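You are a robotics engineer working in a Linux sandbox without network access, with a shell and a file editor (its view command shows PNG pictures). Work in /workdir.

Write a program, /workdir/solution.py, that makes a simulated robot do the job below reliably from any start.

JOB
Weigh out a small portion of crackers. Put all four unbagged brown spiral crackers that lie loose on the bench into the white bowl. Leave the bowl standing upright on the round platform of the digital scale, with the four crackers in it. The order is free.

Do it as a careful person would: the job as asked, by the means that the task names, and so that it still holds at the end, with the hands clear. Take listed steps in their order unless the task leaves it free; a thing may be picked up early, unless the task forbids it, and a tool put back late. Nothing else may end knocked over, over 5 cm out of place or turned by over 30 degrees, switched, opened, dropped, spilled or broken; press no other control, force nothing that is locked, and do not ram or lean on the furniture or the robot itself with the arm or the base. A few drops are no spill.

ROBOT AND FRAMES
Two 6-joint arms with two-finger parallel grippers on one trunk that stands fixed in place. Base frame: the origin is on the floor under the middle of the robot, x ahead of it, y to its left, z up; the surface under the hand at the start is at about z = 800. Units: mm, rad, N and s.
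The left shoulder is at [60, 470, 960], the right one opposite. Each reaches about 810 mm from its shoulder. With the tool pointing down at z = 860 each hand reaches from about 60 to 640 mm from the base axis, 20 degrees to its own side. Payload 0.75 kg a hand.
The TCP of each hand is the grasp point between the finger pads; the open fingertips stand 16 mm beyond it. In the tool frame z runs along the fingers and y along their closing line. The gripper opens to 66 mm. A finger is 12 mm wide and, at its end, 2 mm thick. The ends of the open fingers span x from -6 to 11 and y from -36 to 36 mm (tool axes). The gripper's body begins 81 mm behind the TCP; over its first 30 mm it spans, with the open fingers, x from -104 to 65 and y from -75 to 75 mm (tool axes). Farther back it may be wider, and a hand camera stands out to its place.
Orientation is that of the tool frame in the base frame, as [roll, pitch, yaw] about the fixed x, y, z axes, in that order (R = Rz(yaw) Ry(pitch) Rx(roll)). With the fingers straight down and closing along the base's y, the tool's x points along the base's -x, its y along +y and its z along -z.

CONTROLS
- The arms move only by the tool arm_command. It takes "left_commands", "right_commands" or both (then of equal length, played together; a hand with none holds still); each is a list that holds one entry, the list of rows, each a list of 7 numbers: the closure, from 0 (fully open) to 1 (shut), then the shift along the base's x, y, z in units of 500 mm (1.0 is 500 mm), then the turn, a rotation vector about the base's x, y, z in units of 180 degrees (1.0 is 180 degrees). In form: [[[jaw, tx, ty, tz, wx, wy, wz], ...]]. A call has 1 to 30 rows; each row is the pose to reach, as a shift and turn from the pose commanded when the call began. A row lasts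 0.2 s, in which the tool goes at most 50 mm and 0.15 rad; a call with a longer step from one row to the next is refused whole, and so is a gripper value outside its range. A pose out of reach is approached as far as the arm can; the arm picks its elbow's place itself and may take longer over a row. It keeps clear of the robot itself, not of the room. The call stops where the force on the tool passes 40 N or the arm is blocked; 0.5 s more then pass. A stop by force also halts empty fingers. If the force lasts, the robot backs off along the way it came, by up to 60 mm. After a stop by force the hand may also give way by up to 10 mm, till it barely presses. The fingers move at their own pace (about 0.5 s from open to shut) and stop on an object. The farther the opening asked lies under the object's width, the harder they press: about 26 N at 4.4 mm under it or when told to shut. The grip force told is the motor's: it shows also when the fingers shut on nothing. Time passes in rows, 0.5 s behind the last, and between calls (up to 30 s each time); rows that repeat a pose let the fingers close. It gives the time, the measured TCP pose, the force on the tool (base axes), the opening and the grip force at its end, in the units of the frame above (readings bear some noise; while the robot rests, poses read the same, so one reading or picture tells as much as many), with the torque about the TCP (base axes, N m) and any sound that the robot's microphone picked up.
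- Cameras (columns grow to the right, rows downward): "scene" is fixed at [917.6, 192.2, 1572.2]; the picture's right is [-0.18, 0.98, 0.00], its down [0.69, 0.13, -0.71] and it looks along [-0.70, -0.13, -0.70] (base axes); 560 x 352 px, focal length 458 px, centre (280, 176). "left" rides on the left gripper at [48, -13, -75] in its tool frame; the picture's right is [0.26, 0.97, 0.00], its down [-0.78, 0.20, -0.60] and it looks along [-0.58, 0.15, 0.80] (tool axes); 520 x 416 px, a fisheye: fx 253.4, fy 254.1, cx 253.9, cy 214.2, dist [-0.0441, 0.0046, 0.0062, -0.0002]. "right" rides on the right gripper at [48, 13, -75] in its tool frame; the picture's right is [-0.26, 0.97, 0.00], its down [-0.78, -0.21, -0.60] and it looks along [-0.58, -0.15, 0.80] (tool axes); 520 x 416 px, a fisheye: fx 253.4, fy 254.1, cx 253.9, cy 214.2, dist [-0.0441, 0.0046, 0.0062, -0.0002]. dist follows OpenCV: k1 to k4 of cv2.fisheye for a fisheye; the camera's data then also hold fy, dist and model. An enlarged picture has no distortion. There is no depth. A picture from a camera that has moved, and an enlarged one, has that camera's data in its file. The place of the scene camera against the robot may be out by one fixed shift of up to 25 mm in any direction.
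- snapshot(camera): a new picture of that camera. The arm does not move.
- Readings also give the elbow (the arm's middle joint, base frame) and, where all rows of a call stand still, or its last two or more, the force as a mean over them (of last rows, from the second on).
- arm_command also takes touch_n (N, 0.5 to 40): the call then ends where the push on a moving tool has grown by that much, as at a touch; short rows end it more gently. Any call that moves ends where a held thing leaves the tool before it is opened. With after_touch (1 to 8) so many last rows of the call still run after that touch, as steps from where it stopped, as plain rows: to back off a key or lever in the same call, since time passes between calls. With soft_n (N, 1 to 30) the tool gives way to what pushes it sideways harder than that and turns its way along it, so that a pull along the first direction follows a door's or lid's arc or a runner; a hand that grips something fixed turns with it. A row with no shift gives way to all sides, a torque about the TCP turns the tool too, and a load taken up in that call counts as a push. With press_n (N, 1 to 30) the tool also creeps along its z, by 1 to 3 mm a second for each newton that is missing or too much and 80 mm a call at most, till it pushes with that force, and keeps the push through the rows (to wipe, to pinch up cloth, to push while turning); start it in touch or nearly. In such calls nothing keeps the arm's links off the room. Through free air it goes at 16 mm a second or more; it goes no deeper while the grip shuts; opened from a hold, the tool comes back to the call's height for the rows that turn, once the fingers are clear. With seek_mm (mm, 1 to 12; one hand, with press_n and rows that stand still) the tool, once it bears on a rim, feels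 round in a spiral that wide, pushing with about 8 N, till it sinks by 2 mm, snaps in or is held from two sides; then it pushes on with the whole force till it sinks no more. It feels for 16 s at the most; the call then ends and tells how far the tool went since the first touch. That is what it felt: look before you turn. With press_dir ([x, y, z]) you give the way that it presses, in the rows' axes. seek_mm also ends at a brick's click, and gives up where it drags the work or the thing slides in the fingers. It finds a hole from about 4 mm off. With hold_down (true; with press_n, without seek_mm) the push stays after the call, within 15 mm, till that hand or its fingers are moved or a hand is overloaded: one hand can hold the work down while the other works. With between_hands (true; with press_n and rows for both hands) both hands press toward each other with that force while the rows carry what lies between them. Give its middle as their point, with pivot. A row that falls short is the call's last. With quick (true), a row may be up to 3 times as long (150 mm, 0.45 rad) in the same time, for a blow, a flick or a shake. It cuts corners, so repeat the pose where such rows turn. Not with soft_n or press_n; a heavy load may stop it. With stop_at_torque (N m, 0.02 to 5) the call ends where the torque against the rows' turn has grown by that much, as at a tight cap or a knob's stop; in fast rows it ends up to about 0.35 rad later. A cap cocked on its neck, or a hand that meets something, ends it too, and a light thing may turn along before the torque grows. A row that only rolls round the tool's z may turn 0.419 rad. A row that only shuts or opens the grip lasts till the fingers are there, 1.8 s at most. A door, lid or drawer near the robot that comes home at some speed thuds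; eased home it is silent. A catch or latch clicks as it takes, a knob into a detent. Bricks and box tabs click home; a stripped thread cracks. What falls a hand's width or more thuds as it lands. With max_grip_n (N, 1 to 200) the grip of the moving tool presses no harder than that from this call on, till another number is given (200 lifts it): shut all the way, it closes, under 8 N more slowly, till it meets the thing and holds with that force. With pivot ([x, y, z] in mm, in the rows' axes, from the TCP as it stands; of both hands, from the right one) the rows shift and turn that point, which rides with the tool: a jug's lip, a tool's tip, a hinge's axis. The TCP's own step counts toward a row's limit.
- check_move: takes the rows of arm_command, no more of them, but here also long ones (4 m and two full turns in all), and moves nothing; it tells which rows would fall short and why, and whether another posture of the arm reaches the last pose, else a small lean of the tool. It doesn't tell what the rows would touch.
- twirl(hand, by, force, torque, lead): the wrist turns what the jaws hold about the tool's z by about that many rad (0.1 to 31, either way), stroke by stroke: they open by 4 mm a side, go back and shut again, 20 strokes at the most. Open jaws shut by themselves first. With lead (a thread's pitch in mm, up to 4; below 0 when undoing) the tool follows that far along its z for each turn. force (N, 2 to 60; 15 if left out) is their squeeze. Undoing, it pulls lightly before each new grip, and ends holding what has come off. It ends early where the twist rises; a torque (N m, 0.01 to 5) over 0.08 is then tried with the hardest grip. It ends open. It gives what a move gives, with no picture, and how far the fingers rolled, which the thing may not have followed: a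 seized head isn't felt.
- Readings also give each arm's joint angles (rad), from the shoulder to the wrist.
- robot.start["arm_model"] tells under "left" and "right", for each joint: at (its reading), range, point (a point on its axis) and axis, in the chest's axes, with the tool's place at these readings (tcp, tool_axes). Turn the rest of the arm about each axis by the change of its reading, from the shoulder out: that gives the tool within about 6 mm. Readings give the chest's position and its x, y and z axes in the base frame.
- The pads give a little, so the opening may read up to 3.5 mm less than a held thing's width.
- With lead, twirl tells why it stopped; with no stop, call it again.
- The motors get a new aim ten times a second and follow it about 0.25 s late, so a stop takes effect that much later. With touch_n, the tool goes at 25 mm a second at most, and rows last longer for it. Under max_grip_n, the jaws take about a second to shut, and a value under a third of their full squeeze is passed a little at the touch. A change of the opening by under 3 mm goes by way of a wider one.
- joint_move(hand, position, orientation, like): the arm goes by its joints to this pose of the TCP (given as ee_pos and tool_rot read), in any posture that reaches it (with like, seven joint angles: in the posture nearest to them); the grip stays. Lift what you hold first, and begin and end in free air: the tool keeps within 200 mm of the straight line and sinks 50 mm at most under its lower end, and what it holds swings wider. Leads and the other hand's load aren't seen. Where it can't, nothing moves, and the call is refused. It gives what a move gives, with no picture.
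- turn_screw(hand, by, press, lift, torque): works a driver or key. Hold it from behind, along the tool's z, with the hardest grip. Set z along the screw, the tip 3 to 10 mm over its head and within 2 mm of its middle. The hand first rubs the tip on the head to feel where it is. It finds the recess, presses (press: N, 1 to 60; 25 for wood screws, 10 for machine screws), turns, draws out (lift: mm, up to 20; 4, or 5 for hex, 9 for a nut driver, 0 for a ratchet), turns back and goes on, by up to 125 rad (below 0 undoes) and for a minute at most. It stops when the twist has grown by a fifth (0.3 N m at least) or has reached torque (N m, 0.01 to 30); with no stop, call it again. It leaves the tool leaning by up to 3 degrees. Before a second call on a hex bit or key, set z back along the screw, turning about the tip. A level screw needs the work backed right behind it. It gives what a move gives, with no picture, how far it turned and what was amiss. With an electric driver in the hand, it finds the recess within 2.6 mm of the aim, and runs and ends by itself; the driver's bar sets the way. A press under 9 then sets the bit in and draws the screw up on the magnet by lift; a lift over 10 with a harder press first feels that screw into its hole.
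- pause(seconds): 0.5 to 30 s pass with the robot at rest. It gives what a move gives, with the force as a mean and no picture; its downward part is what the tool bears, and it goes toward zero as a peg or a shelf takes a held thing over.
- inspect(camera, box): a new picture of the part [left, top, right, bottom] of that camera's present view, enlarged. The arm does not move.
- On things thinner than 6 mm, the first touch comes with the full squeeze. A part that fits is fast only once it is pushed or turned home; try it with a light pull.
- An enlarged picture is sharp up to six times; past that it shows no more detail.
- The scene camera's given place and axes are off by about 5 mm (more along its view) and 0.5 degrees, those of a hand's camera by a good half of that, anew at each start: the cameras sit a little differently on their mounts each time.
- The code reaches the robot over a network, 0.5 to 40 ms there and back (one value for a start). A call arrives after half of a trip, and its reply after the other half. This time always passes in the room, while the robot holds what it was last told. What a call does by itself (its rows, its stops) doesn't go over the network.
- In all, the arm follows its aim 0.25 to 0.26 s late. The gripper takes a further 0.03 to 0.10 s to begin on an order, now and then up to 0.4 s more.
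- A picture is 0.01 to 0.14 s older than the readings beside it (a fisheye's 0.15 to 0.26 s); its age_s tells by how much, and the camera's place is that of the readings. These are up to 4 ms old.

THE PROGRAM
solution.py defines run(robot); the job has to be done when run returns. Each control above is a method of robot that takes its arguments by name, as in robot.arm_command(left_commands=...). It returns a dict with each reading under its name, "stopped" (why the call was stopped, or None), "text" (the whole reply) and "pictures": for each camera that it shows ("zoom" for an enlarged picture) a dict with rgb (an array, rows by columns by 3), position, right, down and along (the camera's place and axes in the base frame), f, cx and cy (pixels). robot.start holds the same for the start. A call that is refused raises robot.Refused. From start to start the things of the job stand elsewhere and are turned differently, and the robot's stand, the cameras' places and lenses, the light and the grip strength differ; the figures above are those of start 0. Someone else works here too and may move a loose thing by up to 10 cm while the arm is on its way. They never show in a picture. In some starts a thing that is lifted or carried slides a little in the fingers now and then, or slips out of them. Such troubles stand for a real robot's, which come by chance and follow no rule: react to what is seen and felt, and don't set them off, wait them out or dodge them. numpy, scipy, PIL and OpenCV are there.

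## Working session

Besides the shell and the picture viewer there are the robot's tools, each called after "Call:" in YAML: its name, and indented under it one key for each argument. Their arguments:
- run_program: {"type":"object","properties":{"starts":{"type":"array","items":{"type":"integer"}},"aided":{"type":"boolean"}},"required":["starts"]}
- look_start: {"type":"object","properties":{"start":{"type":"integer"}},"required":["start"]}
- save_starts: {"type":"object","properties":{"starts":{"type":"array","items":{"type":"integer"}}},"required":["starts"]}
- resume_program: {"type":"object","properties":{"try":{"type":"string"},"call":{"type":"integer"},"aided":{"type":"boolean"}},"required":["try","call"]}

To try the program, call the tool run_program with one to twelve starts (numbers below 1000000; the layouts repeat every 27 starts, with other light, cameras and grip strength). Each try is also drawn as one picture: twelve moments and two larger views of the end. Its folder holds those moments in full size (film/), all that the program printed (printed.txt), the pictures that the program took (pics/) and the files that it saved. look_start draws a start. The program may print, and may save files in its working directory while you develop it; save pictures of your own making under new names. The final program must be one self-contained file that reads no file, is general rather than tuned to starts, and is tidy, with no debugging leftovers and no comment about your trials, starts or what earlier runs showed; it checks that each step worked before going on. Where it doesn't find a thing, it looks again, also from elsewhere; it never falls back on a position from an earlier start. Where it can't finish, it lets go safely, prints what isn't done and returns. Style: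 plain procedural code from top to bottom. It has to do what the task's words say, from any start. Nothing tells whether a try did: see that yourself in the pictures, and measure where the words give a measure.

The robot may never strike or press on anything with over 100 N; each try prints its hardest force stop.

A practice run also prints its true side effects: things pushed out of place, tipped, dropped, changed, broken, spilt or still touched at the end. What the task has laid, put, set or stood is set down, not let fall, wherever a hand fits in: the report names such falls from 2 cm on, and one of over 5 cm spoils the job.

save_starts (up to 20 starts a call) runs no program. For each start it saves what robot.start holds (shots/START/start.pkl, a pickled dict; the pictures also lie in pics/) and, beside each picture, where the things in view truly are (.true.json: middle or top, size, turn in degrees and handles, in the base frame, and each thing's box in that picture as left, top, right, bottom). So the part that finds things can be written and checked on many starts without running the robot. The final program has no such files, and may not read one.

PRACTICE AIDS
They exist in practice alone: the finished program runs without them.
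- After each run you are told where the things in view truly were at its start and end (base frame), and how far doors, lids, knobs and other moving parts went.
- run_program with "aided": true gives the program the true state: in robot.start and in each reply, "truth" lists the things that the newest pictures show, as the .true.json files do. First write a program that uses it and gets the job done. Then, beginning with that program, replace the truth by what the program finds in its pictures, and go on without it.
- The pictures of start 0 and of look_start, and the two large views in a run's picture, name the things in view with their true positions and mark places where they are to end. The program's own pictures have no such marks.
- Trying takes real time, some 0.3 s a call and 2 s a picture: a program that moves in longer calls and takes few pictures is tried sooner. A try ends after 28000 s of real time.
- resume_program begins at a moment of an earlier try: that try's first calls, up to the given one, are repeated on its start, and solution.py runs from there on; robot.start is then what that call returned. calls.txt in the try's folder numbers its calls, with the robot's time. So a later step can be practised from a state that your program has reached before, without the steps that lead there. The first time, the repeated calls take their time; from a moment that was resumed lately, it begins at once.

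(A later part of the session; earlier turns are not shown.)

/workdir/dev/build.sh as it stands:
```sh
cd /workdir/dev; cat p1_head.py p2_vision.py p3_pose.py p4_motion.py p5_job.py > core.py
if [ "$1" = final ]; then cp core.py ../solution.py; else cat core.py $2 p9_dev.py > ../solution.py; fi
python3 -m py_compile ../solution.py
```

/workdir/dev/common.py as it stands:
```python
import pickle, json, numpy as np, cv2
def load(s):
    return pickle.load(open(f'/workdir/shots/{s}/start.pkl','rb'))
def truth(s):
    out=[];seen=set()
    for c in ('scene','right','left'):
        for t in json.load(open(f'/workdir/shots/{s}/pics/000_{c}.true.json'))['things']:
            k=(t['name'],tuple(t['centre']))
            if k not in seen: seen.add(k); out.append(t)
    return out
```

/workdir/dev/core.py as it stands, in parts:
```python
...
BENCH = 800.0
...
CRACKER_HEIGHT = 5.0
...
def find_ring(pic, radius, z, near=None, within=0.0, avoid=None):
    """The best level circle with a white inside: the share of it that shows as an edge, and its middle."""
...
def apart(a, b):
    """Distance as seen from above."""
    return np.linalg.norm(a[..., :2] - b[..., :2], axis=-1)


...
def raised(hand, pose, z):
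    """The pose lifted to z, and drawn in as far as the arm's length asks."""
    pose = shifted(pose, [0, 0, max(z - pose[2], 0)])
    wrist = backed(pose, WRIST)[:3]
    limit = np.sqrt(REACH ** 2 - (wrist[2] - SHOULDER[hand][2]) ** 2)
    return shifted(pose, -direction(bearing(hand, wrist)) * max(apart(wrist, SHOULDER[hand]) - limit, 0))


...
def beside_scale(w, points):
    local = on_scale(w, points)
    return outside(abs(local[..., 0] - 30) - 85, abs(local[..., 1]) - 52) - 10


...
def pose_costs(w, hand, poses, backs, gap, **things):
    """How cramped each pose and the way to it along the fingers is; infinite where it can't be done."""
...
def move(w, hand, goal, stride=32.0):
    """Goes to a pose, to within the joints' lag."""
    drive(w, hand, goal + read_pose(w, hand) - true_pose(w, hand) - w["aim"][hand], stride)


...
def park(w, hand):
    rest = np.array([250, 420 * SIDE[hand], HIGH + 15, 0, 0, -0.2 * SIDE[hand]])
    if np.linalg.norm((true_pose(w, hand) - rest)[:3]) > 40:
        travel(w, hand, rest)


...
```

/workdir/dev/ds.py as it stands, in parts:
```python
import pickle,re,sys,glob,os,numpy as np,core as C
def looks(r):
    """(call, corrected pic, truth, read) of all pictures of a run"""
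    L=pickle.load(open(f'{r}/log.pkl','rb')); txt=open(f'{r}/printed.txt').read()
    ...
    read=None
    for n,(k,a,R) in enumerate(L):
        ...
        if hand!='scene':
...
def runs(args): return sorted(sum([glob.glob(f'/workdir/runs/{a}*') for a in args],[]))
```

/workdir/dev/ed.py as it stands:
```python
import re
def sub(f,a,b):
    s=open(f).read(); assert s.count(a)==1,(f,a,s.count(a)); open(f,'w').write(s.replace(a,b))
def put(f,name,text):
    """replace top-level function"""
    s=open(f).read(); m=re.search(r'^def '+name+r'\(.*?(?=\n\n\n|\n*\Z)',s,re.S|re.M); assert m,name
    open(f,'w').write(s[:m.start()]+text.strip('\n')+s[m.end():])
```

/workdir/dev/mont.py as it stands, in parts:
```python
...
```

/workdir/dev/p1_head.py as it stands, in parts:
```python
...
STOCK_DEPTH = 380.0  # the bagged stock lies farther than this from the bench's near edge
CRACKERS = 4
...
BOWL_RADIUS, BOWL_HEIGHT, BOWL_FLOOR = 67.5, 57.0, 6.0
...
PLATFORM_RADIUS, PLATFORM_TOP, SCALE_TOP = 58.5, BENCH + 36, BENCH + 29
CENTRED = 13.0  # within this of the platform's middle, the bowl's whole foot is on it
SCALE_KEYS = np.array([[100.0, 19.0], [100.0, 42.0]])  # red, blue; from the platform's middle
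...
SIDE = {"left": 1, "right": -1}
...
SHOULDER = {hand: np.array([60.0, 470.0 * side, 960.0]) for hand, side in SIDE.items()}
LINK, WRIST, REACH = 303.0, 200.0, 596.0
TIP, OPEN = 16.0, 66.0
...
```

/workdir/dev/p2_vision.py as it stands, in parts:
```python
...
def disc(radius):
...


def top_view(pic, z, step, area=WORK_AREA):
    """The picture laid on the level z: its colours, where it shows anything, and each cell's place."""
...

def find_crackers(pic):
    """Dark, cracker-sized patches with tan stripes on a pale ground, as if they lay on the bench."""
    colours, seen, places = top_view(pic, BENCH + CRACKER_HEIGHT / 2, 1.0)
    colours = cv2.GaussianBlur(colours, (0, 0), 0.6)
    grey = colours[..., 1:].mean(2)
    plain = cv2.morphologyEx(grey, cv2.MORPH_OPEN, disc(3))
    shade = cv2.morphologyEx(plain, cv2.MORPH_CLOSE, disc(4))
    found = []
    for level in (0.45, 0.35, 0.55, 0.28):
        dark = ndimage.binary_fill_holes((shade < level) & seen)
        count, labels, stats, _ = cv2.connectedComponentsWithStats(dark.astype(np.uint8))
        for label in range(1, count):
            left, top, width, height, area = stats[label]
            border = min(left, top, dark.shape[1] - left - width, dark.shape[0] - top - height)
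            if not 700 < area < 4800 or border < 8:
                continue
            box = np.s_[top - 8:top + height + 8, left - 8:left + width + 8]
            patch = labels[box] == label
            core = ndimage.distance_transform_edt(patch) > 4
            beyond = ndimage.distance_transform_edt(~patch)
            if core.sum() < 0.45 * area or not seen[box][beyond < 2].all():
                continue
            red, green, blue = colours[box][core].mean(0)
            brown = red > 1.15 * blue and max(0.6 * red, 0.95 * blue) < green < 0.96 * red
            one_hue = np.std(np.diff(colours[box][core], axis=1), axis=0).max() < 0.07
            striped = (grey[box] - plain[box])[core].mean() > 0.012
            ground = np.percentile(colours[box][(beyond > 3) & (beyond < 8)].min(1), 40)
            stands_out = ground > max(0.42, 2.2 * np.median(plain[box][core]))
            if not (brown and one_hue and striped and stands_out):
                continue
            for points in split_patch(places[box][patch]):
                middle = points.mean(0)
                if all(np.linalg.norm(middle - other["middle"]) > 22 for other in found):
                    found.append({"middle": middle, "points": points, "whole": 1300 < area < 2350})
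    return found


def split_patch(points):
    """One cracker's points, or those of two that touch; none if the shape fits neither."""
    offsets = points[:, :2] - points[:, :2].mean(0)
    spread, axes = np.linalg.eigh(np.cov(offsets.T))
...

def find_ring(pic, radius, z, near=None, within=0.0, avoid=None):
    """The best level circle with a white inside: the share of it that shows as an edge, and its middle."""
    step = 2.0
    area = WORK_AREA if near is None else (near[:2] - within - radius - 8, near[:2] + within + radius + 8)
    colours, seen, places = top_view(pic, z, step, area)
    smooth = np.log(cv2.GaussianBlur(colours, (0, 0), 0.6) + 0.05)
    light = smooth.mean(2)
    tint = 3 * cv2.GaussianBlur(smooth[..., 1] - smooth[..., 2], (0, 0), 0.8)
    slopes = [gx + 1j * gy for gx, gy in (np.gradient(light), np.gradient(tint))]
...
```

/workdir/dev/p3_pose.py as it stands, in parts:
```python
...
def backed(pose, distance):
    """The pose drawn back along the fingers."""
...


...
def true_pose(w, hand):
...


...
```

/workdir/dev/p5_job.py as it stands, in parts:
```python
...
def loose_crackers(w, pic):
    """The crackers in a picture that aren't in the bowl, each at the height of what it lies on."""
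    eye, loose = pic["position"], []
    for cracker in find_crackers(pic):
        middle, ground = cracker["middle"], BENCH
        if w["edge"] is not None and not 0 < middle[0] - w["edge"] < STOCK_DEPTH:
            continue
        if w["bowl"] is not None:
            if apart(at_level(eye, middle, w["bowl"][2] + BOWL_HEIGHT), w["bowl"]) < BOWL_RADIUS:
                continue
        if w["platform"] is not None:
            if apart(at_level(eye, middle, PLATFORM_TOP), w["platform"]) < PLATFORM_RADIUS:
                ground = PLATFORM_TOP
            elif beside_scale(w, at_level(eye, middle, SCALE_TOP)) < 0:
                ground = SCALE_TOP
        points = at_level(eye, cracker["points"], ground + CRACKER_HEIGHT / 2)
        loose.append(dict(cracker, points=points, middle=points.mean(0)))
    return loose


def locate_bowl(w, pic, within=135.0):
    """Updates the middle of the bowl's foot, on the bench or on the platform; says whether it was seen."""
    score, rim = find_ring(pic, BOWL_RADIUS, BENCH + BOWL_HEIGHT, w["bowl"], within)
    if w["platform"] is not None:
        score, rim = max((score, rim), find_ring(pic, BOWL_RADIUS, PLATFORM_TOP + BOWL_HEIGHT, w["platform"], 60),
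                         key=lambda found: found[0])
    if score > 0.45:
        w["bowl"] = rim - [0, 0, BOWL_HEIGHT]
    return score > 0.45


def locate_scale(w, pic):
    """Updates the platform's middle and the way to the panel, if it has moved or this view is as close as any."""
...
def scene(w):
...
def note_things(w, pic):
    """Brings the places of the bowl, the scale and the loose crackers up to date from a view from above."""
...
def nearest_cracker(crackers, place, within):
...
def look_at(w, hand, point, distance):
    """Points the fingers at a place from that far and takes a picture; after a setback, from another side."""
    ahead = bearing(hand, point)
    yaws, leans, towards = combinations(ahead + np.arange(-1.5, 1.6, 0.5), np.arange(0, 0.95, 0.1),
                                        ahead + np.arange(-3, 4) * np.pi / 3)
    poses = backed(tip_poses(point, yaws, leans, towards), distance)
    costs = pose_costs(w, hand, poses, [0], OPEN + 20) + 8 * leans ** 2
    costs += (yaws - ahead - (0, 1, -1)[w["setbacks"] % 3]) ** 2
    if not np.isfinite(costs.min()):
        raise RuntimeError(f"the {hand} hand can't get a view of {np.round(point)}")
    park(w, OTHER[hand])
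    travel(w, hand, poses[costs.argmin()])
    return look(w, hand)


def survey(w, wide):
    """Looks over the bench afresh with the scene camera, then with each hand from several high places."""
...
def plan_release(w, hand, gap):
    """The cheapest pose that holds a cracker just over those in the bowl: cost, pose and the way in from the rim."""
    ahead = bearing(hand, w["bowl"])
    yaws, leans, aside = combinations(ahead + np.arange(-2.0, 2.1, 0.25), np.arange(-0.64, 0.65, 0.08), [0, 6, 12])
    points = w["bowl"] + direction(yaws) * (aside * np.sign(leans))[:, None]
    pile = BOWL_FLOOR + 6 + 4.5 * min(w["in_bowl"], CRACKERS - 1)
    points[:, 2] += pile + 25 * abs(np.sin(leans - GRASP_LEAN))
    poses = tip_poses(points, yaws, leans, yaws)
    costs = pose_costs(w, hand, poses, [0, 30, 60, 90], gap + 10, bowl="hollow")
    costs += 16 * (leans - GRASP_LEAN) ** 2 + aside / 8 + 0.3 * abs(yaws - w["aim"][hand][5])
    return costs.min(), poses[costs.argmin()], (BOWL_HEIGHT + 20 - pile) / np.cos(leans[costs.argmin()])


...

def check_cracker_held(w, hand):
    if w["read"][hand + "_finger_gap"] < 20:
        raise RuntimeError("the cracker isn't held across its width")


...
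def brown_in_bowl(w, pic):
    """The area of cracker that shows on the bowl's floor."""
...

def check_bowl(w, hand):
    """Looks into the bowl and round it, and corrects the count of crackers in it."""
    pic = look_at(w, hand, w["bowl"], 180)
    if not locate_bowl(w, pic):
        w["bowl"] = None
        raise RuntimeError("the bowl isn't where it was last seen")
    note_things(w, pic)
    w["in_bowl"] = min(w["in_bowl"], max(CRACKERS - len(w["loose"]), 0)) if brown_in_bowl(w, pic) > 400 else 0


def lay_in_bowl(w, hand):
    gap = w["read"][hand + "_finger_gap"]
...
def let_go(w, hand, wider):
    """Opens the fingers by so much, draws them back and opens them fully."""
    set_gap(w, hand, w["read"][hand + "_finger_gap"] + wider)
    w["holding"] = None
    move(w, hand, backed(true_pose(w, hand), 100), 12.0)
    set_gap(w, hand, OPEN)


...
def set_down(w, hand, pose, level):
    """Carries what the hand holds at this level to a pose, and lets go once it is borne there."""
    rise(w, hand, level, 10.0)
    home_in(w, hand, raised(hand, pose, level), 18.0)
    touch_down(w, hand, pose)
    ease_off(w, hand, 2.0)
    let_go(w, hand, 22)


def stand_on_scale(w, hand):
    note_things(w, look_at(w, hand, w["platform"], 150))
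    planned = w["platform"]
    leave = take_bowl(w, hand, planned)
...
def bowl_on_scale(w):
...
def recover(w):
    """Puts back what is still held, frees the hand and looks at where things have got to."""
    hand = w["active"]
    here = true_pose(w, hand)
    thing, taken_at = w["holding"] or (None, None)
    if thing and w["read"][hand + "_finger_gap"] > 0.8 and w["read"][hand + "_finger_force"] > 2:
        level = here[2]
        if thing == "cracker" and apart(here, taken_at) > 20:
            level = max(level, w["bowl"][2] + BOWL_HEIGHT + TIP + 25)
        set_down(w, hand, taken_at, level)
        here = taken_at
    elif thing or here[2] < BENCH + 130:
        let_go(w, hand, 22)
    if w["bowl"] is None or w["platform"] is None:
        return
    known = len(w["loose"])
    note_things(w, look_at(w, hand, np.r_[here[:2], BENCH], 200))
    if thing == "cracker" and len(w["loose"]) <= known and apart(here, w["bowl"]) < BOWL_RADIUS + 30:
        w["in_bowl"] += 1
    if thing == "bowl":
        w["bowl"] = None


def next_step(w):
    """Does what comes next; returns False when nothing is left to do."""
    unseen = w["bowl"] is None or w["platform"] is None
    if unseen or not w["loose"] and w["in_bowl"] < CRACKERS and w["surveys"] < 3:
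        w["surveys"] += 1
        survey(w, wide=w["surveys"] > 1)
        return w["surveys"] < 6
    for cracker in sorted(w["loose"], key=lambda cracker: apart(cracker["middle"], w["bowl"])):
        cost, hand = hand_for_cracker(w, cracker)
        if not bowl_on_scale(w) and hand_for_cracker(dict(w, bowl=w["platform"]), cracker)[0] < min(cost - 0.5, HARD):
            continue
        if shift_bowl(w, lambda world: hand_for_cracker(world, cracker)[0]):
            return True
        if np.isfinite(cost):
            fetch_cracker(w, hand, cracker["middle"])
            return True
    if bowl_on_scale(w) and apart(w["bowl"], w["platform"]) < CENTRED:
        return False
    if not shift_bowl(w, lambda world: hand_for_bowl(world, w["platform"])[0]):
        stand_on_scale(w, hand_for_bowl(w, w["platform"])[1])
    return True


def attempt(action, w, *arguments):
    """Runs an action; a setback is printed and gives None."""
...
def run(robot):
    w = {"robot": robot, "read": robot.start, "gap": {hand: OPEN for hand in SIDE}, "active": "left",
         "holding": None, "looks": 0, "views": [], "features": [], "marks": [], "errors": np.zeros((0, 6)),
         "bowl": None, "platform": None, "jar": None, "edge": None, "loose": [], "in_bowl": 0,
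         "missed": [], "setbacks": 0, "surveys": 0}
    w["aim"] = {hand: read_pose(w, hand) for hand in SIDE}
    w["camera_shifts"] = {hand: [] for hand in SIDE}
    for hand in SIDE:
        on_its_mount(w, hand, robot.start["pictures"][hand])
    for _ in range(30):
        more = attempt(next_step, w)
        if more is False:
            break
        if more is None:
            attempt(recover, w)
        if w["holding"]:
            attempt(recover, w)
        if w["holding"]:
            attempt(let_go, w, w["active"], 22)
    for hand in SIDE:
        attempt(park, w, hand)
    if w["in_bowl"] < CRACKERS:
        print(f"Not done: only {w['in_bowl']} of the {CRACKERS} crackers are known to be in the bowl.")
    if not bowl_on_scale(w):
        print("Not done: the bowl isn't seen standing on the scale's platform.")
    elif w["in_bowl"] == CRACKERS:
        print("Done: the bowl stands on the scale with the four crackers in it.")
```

View /tmp/m.png

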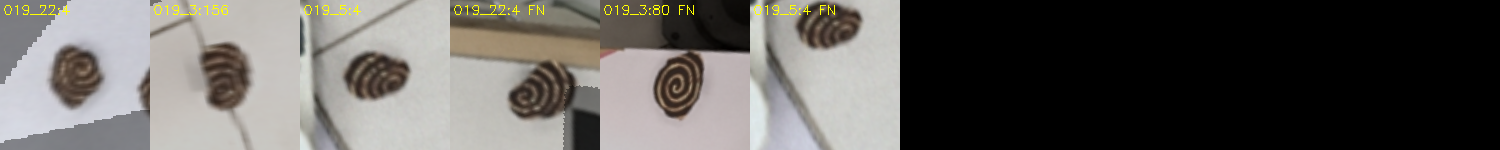

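```bash
cd /workdir/dev; python3 - <<'E'
from ed import *
put('p2_vision.py','find_crackers','''
def find_crackers(pic):
    """Dark, cracker-sized patches with tan stripes on a pale ground, as if they lay on the bench."""
    colours, seen, places = top_view(pic, BENCH + CRACKER_HEIGHT / 2, 1.0)
    colours = cv2.GaussianBlur(colours, (0, 0), 0.6)
    grey = colours[..., 1:].mean(2)
    plain = cv2.morphologyEx(grey, cv2.MORPH_OPEN, disc(3))
    shade = cv2.morphologyEx(plain, cv2.MORPH_CLOSE, disc(4))
    found = []
    for level, neck in ((0.45, 0), (0.35, 0), (0.55, 0), (0.28, 0), (0.45, 14)):
        for box, patch in patches(ndimage.binary_fill_holes((shade < level) & seen), neck):
            area, core = patch.sum(), ndimage.distance_transform_edt(patch) > 4
            beyond = ndimage.distance_transform_edt(~patch)
            if area < 700 or core.sum() < 0.45 * area or not seen[box][beyond < 2].all():
                continue
            red, green, blue = colours[box][core].mean(0)
            brown = red > 1.15 * blue and max(0.6 * red, 0.95 * blue) < green < 0.96 * red
            one_hue = np.std(np.diff(colours[box][core], axis=1), axis=0).max() < 0.07
            striped = (grey[box] - plain[box])[core].mean() > 0.012
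            ground = np.percentile(colours[box][(beyond > 3) & (beyond < 8)].min(1), 40)
            stands_out = ground > max(0.42, 2.2 * np.median(plain[box][core]))
            if not (brown and one_hue and striped and stands_out):
                continue
            for points in split_patch(places[box][patch]):
                middle = points.mean(0)
                if all(np.linalg.norm(middle - other["middle"]) > 22 for other in found):
                    found.append({"middle": middle, "points": points, "whole": 1300 < area < 2350})
    return found


def patches(mask, neck):
    """The small patches of a mask, each with its box, parted where they are narrower than twice the neck."""
    _, labels, stats, _ = cv2.connectedComponentsWithStats(cv2.erode(mask.astype(np.uint8), disc(neck)))
    margin = 8 + neck
    for label, (left, top, width, height, area) in enumerate(stats):
        border = min(left, top, mask.shape[1] - left - width, mask.shape[0] - top - height)
        if area < 4800 and border >= margin and min(width, height) + 2 * neck > 20:
            box = np.s_[top - margin:top + height + margin, left - margin:left + width + margin]
            yield box, cv2.dilate((labels[box] == label).astype(np.uint8), disc(neck)) > 0
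''')
E
sh build.sh; python3 t_fp.py 019 016 011 017 018
```

```text
fp 7 fn 8 tp 3561
['011_5:4 [390 239]', '011_7:14 [294 234]', '017_4:474 [466 -52]', '018_13:415 [ 348 -105]', '019_22:4 [ 369 -204]', '019_3:156 [424 244]', '019_5:4 [390 239]']
```

View /tmp/m.png

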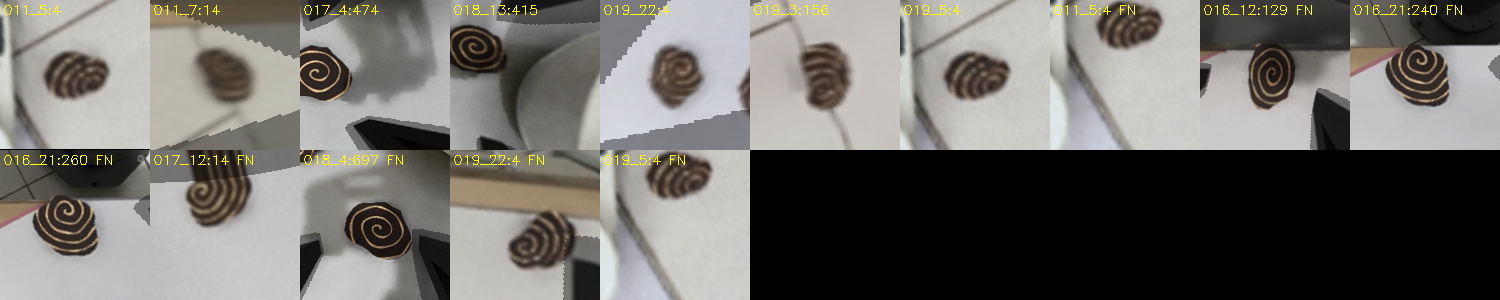

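```bash
cd /workdir/dev; python3 - <<'E'
from ed import *
s=open('p2_vision.py').read()
a=s.index('def find_crackers'); b=s.index('def find_ring')
s=s[:a]+'''def find_crackers(pic):
    """Dark, cracker-sized patches with tan stripes on a pale ground, as if they lay on the bench."""
    colours, seen, places = top_view(pic, BENCH + CRACKER_HEIGHT / 2, 1.0)
    colours = cv2.GaussianBlur(colours, (0, 0), 0.6)
    grey = colours[..., 1:].mean(2)
    plain = cv2.morphologyEx(grey, cv2.MORPH_OPEN, disc(3))
    shade = cv2.morphologyEx(plain, cv2.MORPH_CLOSE, disc(4))
    masks = [shade < level for level in (0.45, 0.35, 0.55, 0.28)]
    # At the bench's edge only its tint parts a cracker from the dark floor.
    tint = cv2.GaussianBlur((colours[..., 0] - 1.25 * colours[..., 2]) * masks[0], (0, 0), 3)
    masks.append(cv2.morphologyEx((masks[0] & (tint > 0)).astype(np.uint8), cv2.MORPH_OPEN, disc(8)) > 0)
    found = []
    for mask in masks:
        for box, patch in patches(ndimage.binary_fill_holes(mask & seen)):
            area, core = patch.sum(), ndimage.distance_transform_edt(patch) > 4
            beyond = ndimage.distance_transform_edt(~patch)
            if core.sum() < 0.45 * area or not seen[box][beyond < 2].all():
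                continue
            red, green, blue = colours[box][core].mean(0)
            brown = red > 1.15 * blue and max(0.6 * red, 0.95 * blue) < green < 0.96 * red
            one_hue = np.std(np.diff(colours[box][core], axis=1), axis=0).max() < 0.07
            striped = (grey[box] - plain[box])[core].mean() > 0.012
            ground = np.percentile(colours[box][(beyond > 3) & (beyond < 8)].min(1), 40)
            stands_out = ground > max(0.42, 2.2 * np.median(plain[box][core]))
            points = places[box][patch]
            new = all(np.linalg.norm(points.mean(0) - other["middle"]) > 22 for other in found)
            if brown and one_hue and striped and stands_out and new:
                found.append({"middle": points.mean(0), "points": points, "whole": 1300 < area < 2350})
    return found


def patches(mask):
    """The patches of a mask that are shaped like a cracker, each with its box; two that touch are halved."""
    _, labels, stats, _ = cv2.connectedComponentsWithStats(mask.astype(np.uint8))
    found = []
    for label, (left, top, columns, rows, area) in enumerate(stats):
        if not 700 < area < 4800 or min(left, top, mask.shape[1] - left - columns, mask.shape[0] - top - rows) < 8:
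            continue
        box = np.s_[top - 8:top + rows + 8, left - 8:left + columns + 8]
        patch = labels[box] == label
        offsets = np.moveaxis(np.indices(patch.shape), 0, 2) - np.argwhere(patch).mean(0)
        spread, axes = np.linalg.eigh(np.cov(offsets[patch].T))
        width, length = 4 * np.sqrt(np.abs(spread))
        if 22 < width < 66 and length < 74 and area < 2800:
            found.append((box, patch))
        elif 22 < width < 66 and length < 135 and area > 2500:
            found += [(box, patch & (side * offsets @ axes[:, 1] > 0)) for side in (1, -1)]
    return found


'''+s[b:]
open('p2_vision.py','w').write(s)
E
sh build.sh; python3 t_fp.py 019 016 011 017 018
```

```text
fp 5 fn 4 tp 3535
['011_5:4 [390 239]', '011_7:14 [294 234]', '019_22:4 [ 369 -204]', '019_3:156 [424 244]', '019_5:4 [390 239]']
```

View /tmp/m.png

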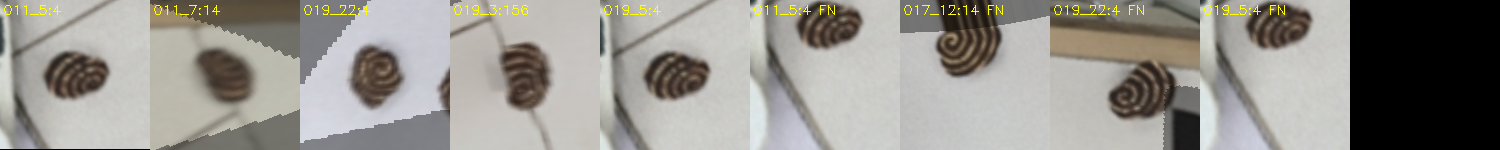

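```bash
cd /workdir/dev; python3 - <<'E'
from ed import *
s=open('p2_vision.py').read()
a=s.index('    found = []\n    for mask in masks:'); b=s.index('def patches')
s=s[:a]+'''    candidates = [patch for mask in masks for patch in patches(ndimage.binary_fill_holes(mask & seen))]
    found = []
    for halved, box, patch in sorted(candidates, key=lambda candidate: candidate[0]):
        area, core = patch.sum(), ndimage.distance_transform_edt(patch) > 4
        beyond = ndimage.distance_transform_edt(~patch)
        if core.sum() < 0.45 * area or not seen[box][beyond < 2].all():
            continue
        red, green, blue = colours[box][core].mean(0)
        brown = red > 1.15 * blue and max(0.6 * red, 0.95 * blue) < green < 0.96 * red
        one_hue = np.std(np.diff(colours[box][core], axis=1), axis=0).max() < 0.07
        striped = (grey[box] - plain[box])[core].mean() > 0.012
        ground = np.percentile(colours[box][(beyond > 3) & (beyond < 8)].min(1), 40)
        stands_out = ground > max(0.42, 2.2 * np.median(plain[box][core]))
        points = places[box][patch]
        new = all(np.linalg.norm(points.mean(0) - other["middle"]) > 22 for other in found)
        if brown and one_hue and striped and stands_out and new:
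            found.append({"middle": points.mean(0), "points": points, "whole": 1300 < area < 2350 and not halved})
    return found


'''+s[b:]
s=s.replace('found.append((box, patch))','found.append((False, box, patch))').replace('found += [(box, patch &','found += [(True, box, patch &')
s=s.replace('"""The patches of a mask that are shaped like a cracker, each with its box; two that touch are halved."""','"""Patches shaped like a cracker, or halves of such as two would make: whether halved, box and patch."""')
open('p2_vision.py','w').write(s)
E
sh build.sh; cat > t_sc.py <<'E'
from common import *
import core as C
for s in range(40):
    p=load(s)['pictures']['scene']; T=[np.array(t['centre']) for t in truth(s) if t['name']=='spiral cracker']
    F=C.find_crackers(p); print(s,len(F),[c['middle'].astype(int) for c in F if min(C.apart(t,c['middle']) for t in T)>45],end='; ')
E
python3 t_sc.py
```

```text
0 4 []; 1 4 []; 2 4 []; 3 4 []; 4 4 []; 5 4 []; 6 4 []; 7 4 []; 8 4 []; 9 4 []; 10 4 []; 11 4 []; 12 4 []; 13 4 []; 14 4 []; 15 4 []; 16 4 []; 17 4 []; 18 4 []; 19 4 []; 20 4 []; 21 4 []; 22 4 []; 23 4 []; 24 4 []; 25 4 []; 26 4 []; 27 4 []; 28 4 []; 29 4 []; 30 4 []; 31 4 []; 32 4 []; 33 4 []; 34 4 []; 35 4 []; 36 4 []; 37 4 []; 38 4 []; 39 4 []; 
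```

```bash
cd /workdir/dev; cat > t_f.py <<'E'
import pickle,numpy as np
from ds import runs
H=[];E=[];Z=[]
for r in runs(['019','018']):
    L=pickle.load(open(r+'/log.pkl','rb')); prev=None
    for i,(k,a,R) in enumerate(L):
        if k!='arm_command': continue
        h='left' if 'left_commands' in a else 'right'
        if a[h+'_commands'][0][0][0]<1: prev=None; continue
        g,f=R[h+'_finger_gap'],R[h+'_finger_force']
        if prev and g>20 and abs(g-prev[0])<.5: H.append(prev[1])
        if prev and prev[0]-g>5: E.append((r[-11:],i,prev,(g,f)))
        if g<1.5: Z.append(g)
        if R['stopped']: print(r,i,g,f,R['stopped'][:60],R[h+'_ee_pos'][2])
        prev=(g,f)
print(len(H),np.percentile(H,[0,1,5,50]));print(E);print(sorted(set(Z)))
E
python3 t_f.py
```

```text
/workdir/runs/018_start13 85 34.0 0.0 stopped in row 3 (right hand): the held thing left the tool; 826.9
/workdir/runs/018_start13 222 25.0 0.0 stopped in row 3 (right hand): the held thing left the tool; 824.5
/workdir/runs/018_start13 474 33.2 0.1 stopped in row 3 (right hand): the held thing left the tool; 826.7
/workdir/runs/018_start13 763 38.9 0.1 stopped in row 3 (left hand): the held thing left the tool;  824.0
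/workdir/runs/018_start14 118 28.6 0.0 stopped in row 3 (right hand): the held thing left the tool; 826.1
/workdir/runs/018_start14 371 37.3 0.1 stopped in row 3 (right hand): the held thing left the tool; 825.8
/workdir/runs/018_start14 413 30.5 0.1 stopped in row 3 (right hand): the held thing left the tool; 827.4
/workdir/runs/018_start14 432 30.6 0.1 stopped in row 3 (right hand): the held thing left the tool; 828.5
/workdir/runs/018_start14 883 24.8 0.1 stopped in row 3 (left hand): the held thing left the tool;  825.4
/workdir/runs/018_start14 969 24.2 0.1 stopped in row 3 (left hand): the held thing left the tool;  825.2
/workdir/runs/018_start14 1008 25.4 0.0 stopped in row 3 (left hand): the held thing left the tool;  824.3
/workdir/runs/018_start14 1026 30.1 0.1 stopped in row 4 (left hand): the held thing left the tool;  842.5
/workdir/runs/018_start20 259 26.4 0.1 stopped in row 3 (right hand): the held thing left the tool; 827.3
/workdir/runs/018_start20 306 28.9 0.0 stopped in row 3 (right hand): the held thing left the tool; 830.2
/workdir/runs/018_start20 420 31.2 0.0 stopped in row 3 (right hand): the held thing left the tool; 829.6
/workdir/runs/018_start20 1035 26.2 0.1 stopped in row 3 (left hand): the held thing left the tool;  827.2
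/workdir/runs/018_start21 169 31.3 0.2 stopped in row 3 (right hand): the held thing left the tool; 830.1
/workdir/runs/018_start21 189 24.1 0.1 stopped in row 3 (right hand): the held thing left the tool; 831.1
/workdir/runs/018_start21 208 30.2 0.0 stopped in row 3 (right hand): the held thing left the tool; 830.7
/workdir/runs/018_start21 327 32.4 2.1 stopped in row 3 (right hand): the held thing left the tool; 820.5
/workdir/runs/018_start21 347 25.2 0.0 stopped in row 3 (right hand): the held thing left the tool; 830.3
/workdir/runs/018_start21 758 24.1 0.1 stopped in row 3 (left hand): the held thing left the tool;  829.2
/workdir/runs/018_start21 848 34.2 0.1 stopped in row 3 (left hand): the held thing left the tool;  834.0
/workdir/runs/018_start21 966 29.2 0.1 stopped in row 3 (left hand): the held thing left the tool;  819.2
/workdir/runs/018_start24 39 40.0 0.0 stopped in row 3 (right hand): the held thing left the tool; 827.1
/workdir/runs/018_start24 79 17.8 0.1 stopped in row 3 (right hand): the held thing left the tool; 826.0
/workdir/runs/018_start24 95 31.0 2.3 stopped in row 3 (right hand): the held thing left the tool; 820.1
/workdir/runs/018_start24 332 25.7 0.1 stopped in row 3 (right hand): the held thing left the tool; 828.7
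/workdir/runs/018_start24 501 24.6 0.1 stopped in row 1 (right hand): the held thing left the tool; 817.2
/workdir/runs/018_start24 595 46.6 0.1 stopped in row 4 (right hand): the held thing left the tool; 837.9
/workdir/runs/018_start24 712 27.5 0.9 stopped in row 3 (right hand): the held thing left the tool; 818.8
/workdir/runs/018_start24 966 24.4 0.1 stopped in row 3 (left hand): the held thing left the tool;  829.2
/workdir/runs/018_start24 1043 27.5 0.1 stopped in row 3 (left hand): the held thing left the tool;  830.1
/workdir/runs/018_start4 61 23.8 0.0 stopped in row 6 (right hand): the held thing left the tool; 827.6
/workdir/runs/018_start4 515 29.7 0.1 stopped in row 3 (right hand): the held thing left the tool; 829.4
/workdir/runs/018_start4 554 34.8 0.1 stopped in row 3 (right hand): the held thing left the tool; 826.3
/workdir/runs/018_start4 774 27.8 0.1 stopped in row 5 (left hand): the held thing left the tool;  823.5
/workdir/runs/018_start4 1009 26.2 0.0 stopped in row 3 (left hand): the held thing left the tool;  829.7
/workdir/runs/019_start3 74 24.6 0.1 stopped in row 3 (right hand): the held thing left the tool; 827.1
1596 [0.4 0.9 1.4 3.3]
[('018_start13', 85, (44.5, 1.7), (34.0, 0.0)), ('018_start13', 127, (44.5, 2.3), (27.9, 0.1)), ('018_start13', 128, (27.9, 0.1), (9.5, 0.1)), ('018_start13', 222, (35.9, 2.8), (25.0, 0.0)), ('018_start13', 307, (18.5, 0.8), (0.0, 0.0)), ('018_start13', 344, (27.9, 2.1), (21.4, 0.3)), ('018_start13', 345, (21.4, 0.3), (0.0, 25.1)), ('018_start13', 367, (34.5, 1.3), (24.1, 0.2)), ('018_start13', 368, (24.1, 0.2), (0.9, 0.2)), ('018_start13', 386, (15.5, 1.4), (0.0, 16.3)), ('018_start13', 407, (33.0, 2.9), (16.0, 0.1)), ('018_start13', 408, (16.0, 0.1), (0.0, 19.2)), ('018_start13', 425, (26.0, 2.1), (15.5, 1.7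)), ('018_start13', 426, (15.5, 1.7), (0.0, 25.7)), ('018_start13', 686, (37.1, 2.6), (20.2, 0.0)), ('018_start13', 687, (20.2, 0.0), (6.6, 0.2)), ('018_start13', 688, (6.6, 0.2), (0.0, 3.0)), ('018_start13', 763, (49.8, 3.1), (38.9, 0.1)), ('018_start13', 852, (20.6, 1.2), (10.2, 0.0)), ('018_start13', 853, (10.2, 0.0), (0.0, 16.4)), ('018_start13', 869, (36.0, 1.3), (25.7, 0.1)), ('018_start13', 870, (25.7, 0.1), (10.5, 0.0)), ('018_start13', 871, (10.5, 0.0), (0.0, 11.3)), ('018_start14', 118, (36.2, 2.3), (28.6, 0.0)), ('018_start14', 136, (46.3, 1.1), (32.9, 0.1)), ('018_start14', 137, (32.9, 0.1), (17.9, 0.1)), ('018_start14', 138, (17.9, 0.1), (0.0, 0.1)), ('018_start14', 413, (41.4, 0.3), (30.5, 0.1)), ('018_start14', 432, (41.5, 2.7), (30.6, 0.1)), ('018_start14', 524, (37.6, 2.1), (21.1, 0.0)), ('018_start14', 525, (21.1, 0.0), (0.2, 0.1)), ('018_start14', 808, (39.4, 1.9), (34.3, 8.0)), ('018_start14', 809, (34.3, 8.0), (18.4, 0.1)), ('018_start14', 810, (18.4, 0.1), (0.0, 25.7)), ('018_start14', 883, (35.2, 2.2), (24.8, 0.1)), ('018_start14', 969, (34.6, 3.1), (24.2, 0.1)), ('018_start14', 1008, (36.1, 3.4), (25.4, 0.0)), ('018_start14', 1026, (40.3, 2.4), (30.1, 0.1)), ('018_start20', 174, (34.8, 1.4), (24.4, 0.0)), ('018_start20', 175, (24.4, 0.0), (10.0, 0.0)), ('018_start20', 176, (10.0, 0.0), (0.0, 25.8)), ('018_start20', 221, (32.4, 3.2), (12.4, 0.0)), ('018_start20', 222, (12.4, 0.0), (0.0, 25.7)), ('018_start20', 259, (37.0, 2.3), (26.4, 0.1)), ('018_start20', 306, (40.0, 2.9), (28.9, 0.0)), ('018_start20', 420, (39.1, 3.7), (31.2, 0.0)), ('018_start20', 438, (34.5, 2.5), (11.8, 0.1)), ('018_start20', 439, (11.8, 0.1), (0.0, 0.0)), ('018_start20', 455, (19.3, 0.7), (0.0, 0.3)), ('018_start20', 521, (31.3, 0.3), (17.2, 0.1)), ('018_start20', 522, (17.2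, 0.1), (0.0, 2.1)), ('018_start20', 1035, (36.4, 2.3), (26.2, 0.1)), ('018_start20', 1113, (25.9, 0.0), (0.0, 20.4)), ('018_start20', 1195, (36.3, 2.6), (25.5, 0.1)), ('018_start20', 1196, (25.5, 0.1), (13.3, 0.1)), ('018_start20', 1197, (13.3, 0.1), (0.0, 13.9)), ('018_start21', 91, (41.8, 2.7), (24.5, 0.0)), ('018_start21', 92, (24.5, 0.0), (10.1, 0.1)), ('018_start21', 93, (10.1, 0.1), (0.0, 17.9)), ('018_start21', 150, (50.0, 2.0), (34.2, 0.1)), ('018_start21', 151, (34.2, 0.1), (19.1, 0.0)), ('018_start21', 152, (19.1, 0.0), (0.0, 11.9)), ('018_start21', 169, (39.6, 5.2), (31.3, 0.2)), ('018_start21', 189, (41.4, 6.1), (24.1, 0.1)), ('018_start21', 208, (40.0, 2.4), (30.2, 0.0)), ('018_start21', 327, (42.5, 1.9), (32.4, 2.1)), ('018_start21', 347, (38.9, 2.5), (25.2, 0.0)), ('018_start21', 364, (41.4, 2.2), (27.4, 0.2)), ('018_start21', 365, (27.4, 0.2), (12.2, 0.0)), ('018_start21', 366, (12.2, 0.0), (0.0, 17.7)), ('018_start21', 404, (34.6, 1.5), (23.8, 0.0)), ('018_start21', 405, (23.8, 0.0), (11.9, 0.1)), ('018_start21', 406, (11.9, 0.1), (0.0, 0.1)), ('018_start21', 641, (31.3, 1.8), (17.3, 0.1)), ('018_start21', 642, (17.3, 0.1), (0.0, 0.7)), ('018_start21', 712, (39.6, 0.8), (23.0, 0.1)), ('018_start21', 713, (23.0, 0.1), (6.1, 0.1)), ('018_start21', 714, (6.1, 0.1), (0.0, 4.2)), ('018_start21', 758, (35.3, 3.1), (24.1, 0.1)), ('018_start24', 39, (48.2, 3.3), (40.0, 0.0)), ('018_start24', 55, (22.7, 1.9), (3.3, 0.6)), ('018_start24', 78, (41.1, 0.5), (28.4, 1.8)), ('018_start24', 79, (28.4, 1.8), (17.8, 0.1)), ('018_start24', 95, (42.9, 3.8), (31.0, 2.3)), ('018_start24', 115, (38.7, 2.7), (21.8, 0.0)), ('018_start24', 116, (21.8, 0.0), (3.3, 0.0)), ('018_start24', 332, (36.3, 5.3), (25.7, 0.1)), ('018_start24', 501, (35.0, 4.1), (24.6, 0.1)), ('018_start24',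 691, (46.6, 2.3), (30.1, 0.0)), ('018_start24', 692, (30.1, 0.0), (15.2, 0.1)), ('018_start24', 693, (15.2, 0.1), (0.7, 0.1)), ('018_start24', 712, (36.5, 3.6), (27.5, 0.9)), ('018_start24', 849, (39.6, 1.3), (26.2, 0.2)), ('018_start24', 850, (26.2, 0.2), (6.2, 0.0)), ('018_start24', 892, (15.8, 1.8), (8.6, 0.5)), ('018_start24', 893, (8.6, 0.5), (0.0, 23.5)), ('018_start24', 912, (37.4, 2.3), (21.6, 0.1)), ('018_start24', 913, (21.6, 0.1), (0.0, 23.4)), ('018_start24', 930, (35.6, 2.3), (16.9, 0.0)), ('018_start24', 931, (16.9, 0.0), (0.0, 6.1)), ('018_start24', 947, (37.4, 3.7), (26.4, 0.1)), ('018_start24', 948, (26.4, 0.1), (6.6, 0.1)), ('018_start24', 966, (34.5, 3.2), (24.4, 0.1)), ('018_start24', 986, (35.2, 3.3), (22.2, 0.0)), ('018_start24', 987, (22.2, 0.0), (0.0, 13.4)), ('018_start24', 1003, (33.2, 1.0), (20.0, 0.0)), ('018_start24', 1004, (20.0, 0.0), (0.0, 6.0)), ('018_start24', 1022, (32.8, 1.2), (24.0, 1.6)), ('018_start24', 1023, (24.0, 1.6), (0.0, 8.6)), ('018_start24', 1043, (38.5, 3.3), (27.5, 0.1)), ('/018_start4', 61, (31.6, 2.5), (23.8, 0.0)), ('/018_start4', 138, (34.8, 1.1), (18.4, 0.2)), ('/018_start4', 139, (18.4, 0.2), (0.0, 25.8)), ('/018_start4', 265, (35.6, 0.5), (22.7, 0.1)), ('/018_start4', 266, (22.7, 0.1), (0.0, 10.3)), ('/018_start4', 412, (51.0, 0.6), (41.0, 0.2)), ('/018_start4', 515, (40.8, 3.1), (29.7, 0.1)), ('/018_start4', 554, (44.8, 4.1), (34.8, 0.1)), ('/018_start4', 573, (49.4, 3.2), (32.4, 0.0)), ('/018_start4', 574, (32.4, 0.0), (17.3, 0.1)), ('/018_start4', 575, (17.3, 0.1), (0.0, 1.1)), ('/018_start4', 724, (10.3, 0.2), (0.0, 15.0)), ('/018_start4', 774, (38.6, 2.4), (27.8, 0.1)), ('/018_start4', 847, (38.9, 1.8), (22.4, 0.0)), ('/018_start4', 848, (22.4, 0.0), (0.0, 15.9)), ('/018_start4', 935, (31.6, 1.7), (18.6, 0.1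)), ('/018_start4', 936, (18.6, 0.1), (0.0, 25.6)), ('/018_start4', 957, (37.5, 1.1), (18.9, 0.0)), ('/018_start4', 958, (18.9, 0.0), (0.8, 0.1)), ('/018_start4', 978, (36.7, 2.4), (23.0, 0.1)), ('/018_start4', 979, (23.0, 0.1), (0.0, 6.0)), ('/018_start4', 1009, (38.9, 0.8), (26.2, 0.0)), ('019_start19', 168, (43.5, 2.3), (30.6, 0.0)), ('019_start19', 169, (30.6, 0.0), (15.0, 0.1)), ('/019_start3', 74, (35.6, 3.0), (24.6, 0.1))]
[0.0, 0.2, 0.7, 0.8, 0.9]
```

```bash
cd /workdir/dev; python3 - <<'E'
from ed import *
sub('p1_head.py','303.0, 200.0, 596.0','303.0, 200.0, 588.0  # at full stretch the joints\' friction reads as a blow')
sub('p1_head.py',"CENTRED = 13.0  # within this of the platform's middle, the bowl's whole foot is on it","CENTRED = 18.0  # within this of the platform's middle, the bowl's whole foot is on it")
F='p5_job.py'
sub(F,'if w["edge"] is not None and not 0 < middle[0] - w["edge"] < STOCK_DEPTH:','if w["edge"] is not None and middle[0] > w["edge"] + STOCK_DEPTH:')
put(F,'locate_bowl','''
def locate_bowl(w, pic, within=135.0):
    """Updates the middle of the bowl's foot, on the bench or on the platform; says whether it was seen."""
    score, rim = find_ring(pic, BOWL_RADIUS, BENCH + BOWL_HEIGHT, w["bowl"], within)
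    if w["platform"] is not None:
        high_score, high_rim = find_ring(pic, BOWL_RADIUS, PLATFORM_TOP + BOWL_HEIGHT, w["platform"], 60)
        if high_score > (score if beside_scale(w, rim) > 25 else min(score, 0.45)):
            score, rim = high_score, high_rim
    if score > 0.45:
        w["bowl"] = rim - [0, 0, BOWL_HEIGHT]
    return score > 0.45
''')
sub(F,'costs = pose_costs(w, hand, poses, [0], OPEN + 20) + 8 * leans ** 2','costs = pose_costs(w, hand, poses, [0, 20], OPEN + 20) + 8 * leans ** 2')
sub(F,'BOWL_FLOOR + 6 + 4.5 *','BOWL_FLOOR + 6 + 3.5 *')
put(F,'check_cracker_held','''
def grips(w, hand, least_width):
    return w["read"][hand + "_finger_gap"] > least_width and w["read"][hand + "_finger_force"] > 0.35


def check_cracker_held(w, hand):
    if not grips(w, hand, 20):
        raise RuntimeError("the cracker isn't held across its width")
''')
put(F,'check_bowl','''
def check_bowl(w, hand):
    """Looks into the bowl and round it."""
    pic = look_at(w, hand, w["bowl"], 180)
    if not locate_bowl(w, pic):
        w["bowl"] = None
        raise RuntimeError("the bowl isn't where it was last seen")
    note_things(w, pic)
    if brown_in_bowl(w, pic) < 400:
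        w["in_bowl"] = 0
''')
sub(F,'move(w, hand, backed(true_pose(w, hand), 100), 12.0)','move(w, hand, raised(hand, backed(true_pose(w, hand), 100), BENCH), 12.0)')
sub(F,'''if thing and w["read"][hand + "_finger_gap"] > 0.8 and w["read"][hand + "_finger_force"] > 2:''','''if thing and grips(w, hand, 1.0):''')
sub(F,'''        let_go(w, hand, 22)
    if w["bowl"] is None or w["platform"] is None:
        return
''','''        let_go(w, hand, 22)
    if thing:
        w["searched"] = False
    if w["bowl"] is None or w["platform"] is None:
        return
''')
sub(F,'''    unseen = w["bowl"] is None or w["platform"] is None
    if unseen or not w["loose"] and w["in_bowl"] < CRACKERS and w["surveys"] < 3:
        w["surveys"] += 1
        survey(w, wide=w["surveys"] > 1)
        return w["surveys"] < 6
''','''    if w["bowl"] is None or w["platform"] is None:
        w["surveys"] += 1
        survey(w, wide=w["surveys"] > 1)
        return w["surveys"] < 6
    if w["in_bowl"] + len(w["loose"]) < CRACKERS and not w["searched"]:
        w["searched"] = True
        survey(w, wide=True)
        return True
''')
sub(F,'''< CENTRED:
        return False
''','''< CENTRED:
        return strays_seen(w)
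''')
sub(F,'def next_step(w):','''def strays_seen(w):
    """With the hands out of the way, whether the scene camera shows a loose cracker that isn't known yet."""
    for hand in SIDE:
        park(w, hand)
    strays = [cracker for cracker in note_things(dict(w), scene(w))
              if nearest_cracker(w["loose"], cracker["middle"], 45) is None]
    w["loose"] = w["loose"] + strays
    return bool(strays)


def next_step(w):''')
sub(F,'"surveys": 0}','"surveys": 0, "searched": False}')
sub(F,'range(30)','range(40)')
sub(F,'''        if more is None:
            attempt(recover, w)
        if w["holding"]:
            attempt(recover, w)
        if w["holding"]:
''','''        if more is None:
            attempt(recover, w)
        for _ in range(3):
            if w["holding"]:
                attempt(recover, w)
        if w["holding"]:
''')
s=open(F).read(); a=s.index('    if w["in_bowl"] < CRACKERS:\n        print')
s=s[:a]+'''    inside = max(min(w["in_bowl"], CRACKERS - len(w["loose"])), 0)
    if inside < CRACKERS:
        print(f"Not done: only {inside} of the {CRACKERS} crackers are known to be in the bowl.")
    if not bowl_on_scale(w):
        print("Not done: the bowl isn't seen standing on the scale's platform.")
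    elif inside == CRACKERS:
        print("Done: the bowl stands on the scale with the four crackers in it.")
'''
open(F,'w').write(s)
E
sh build.sh; grep -c 'brown' ../runs/019*/printed.txt; grep -h ' brown' ../runs/019*/printed.txt | sort -k2 -n | awk '{printf "%s ",$2}'
```

```text
../runs/019_start14/printed.txt:6
../runs/019_start19/printed.txt:5
../runs/019_start22/printed.txt:6
../runs/019_start26/printed.txt:6
../runs/019_start3/printed.txt:10
../runs/019_start5/printed.txt:6
../runs/019_start6/printed.txt:6
../runs/019_start7/printed.txt:6
1288 1360 1376 1456 1500 1512 1528 1560 1724 1740 1832 1836 1896 1924 2004 2044 2052 2052 2056 2068 2108 2108 2108 2112 2140 2192 2208 2216 2224 2244 2248 2272 2348 2364 2376 2404 2428 2552 2584 2628 2736 2748 2800 2812 2840 2888 2892 2972 3072 3260 4872 
```

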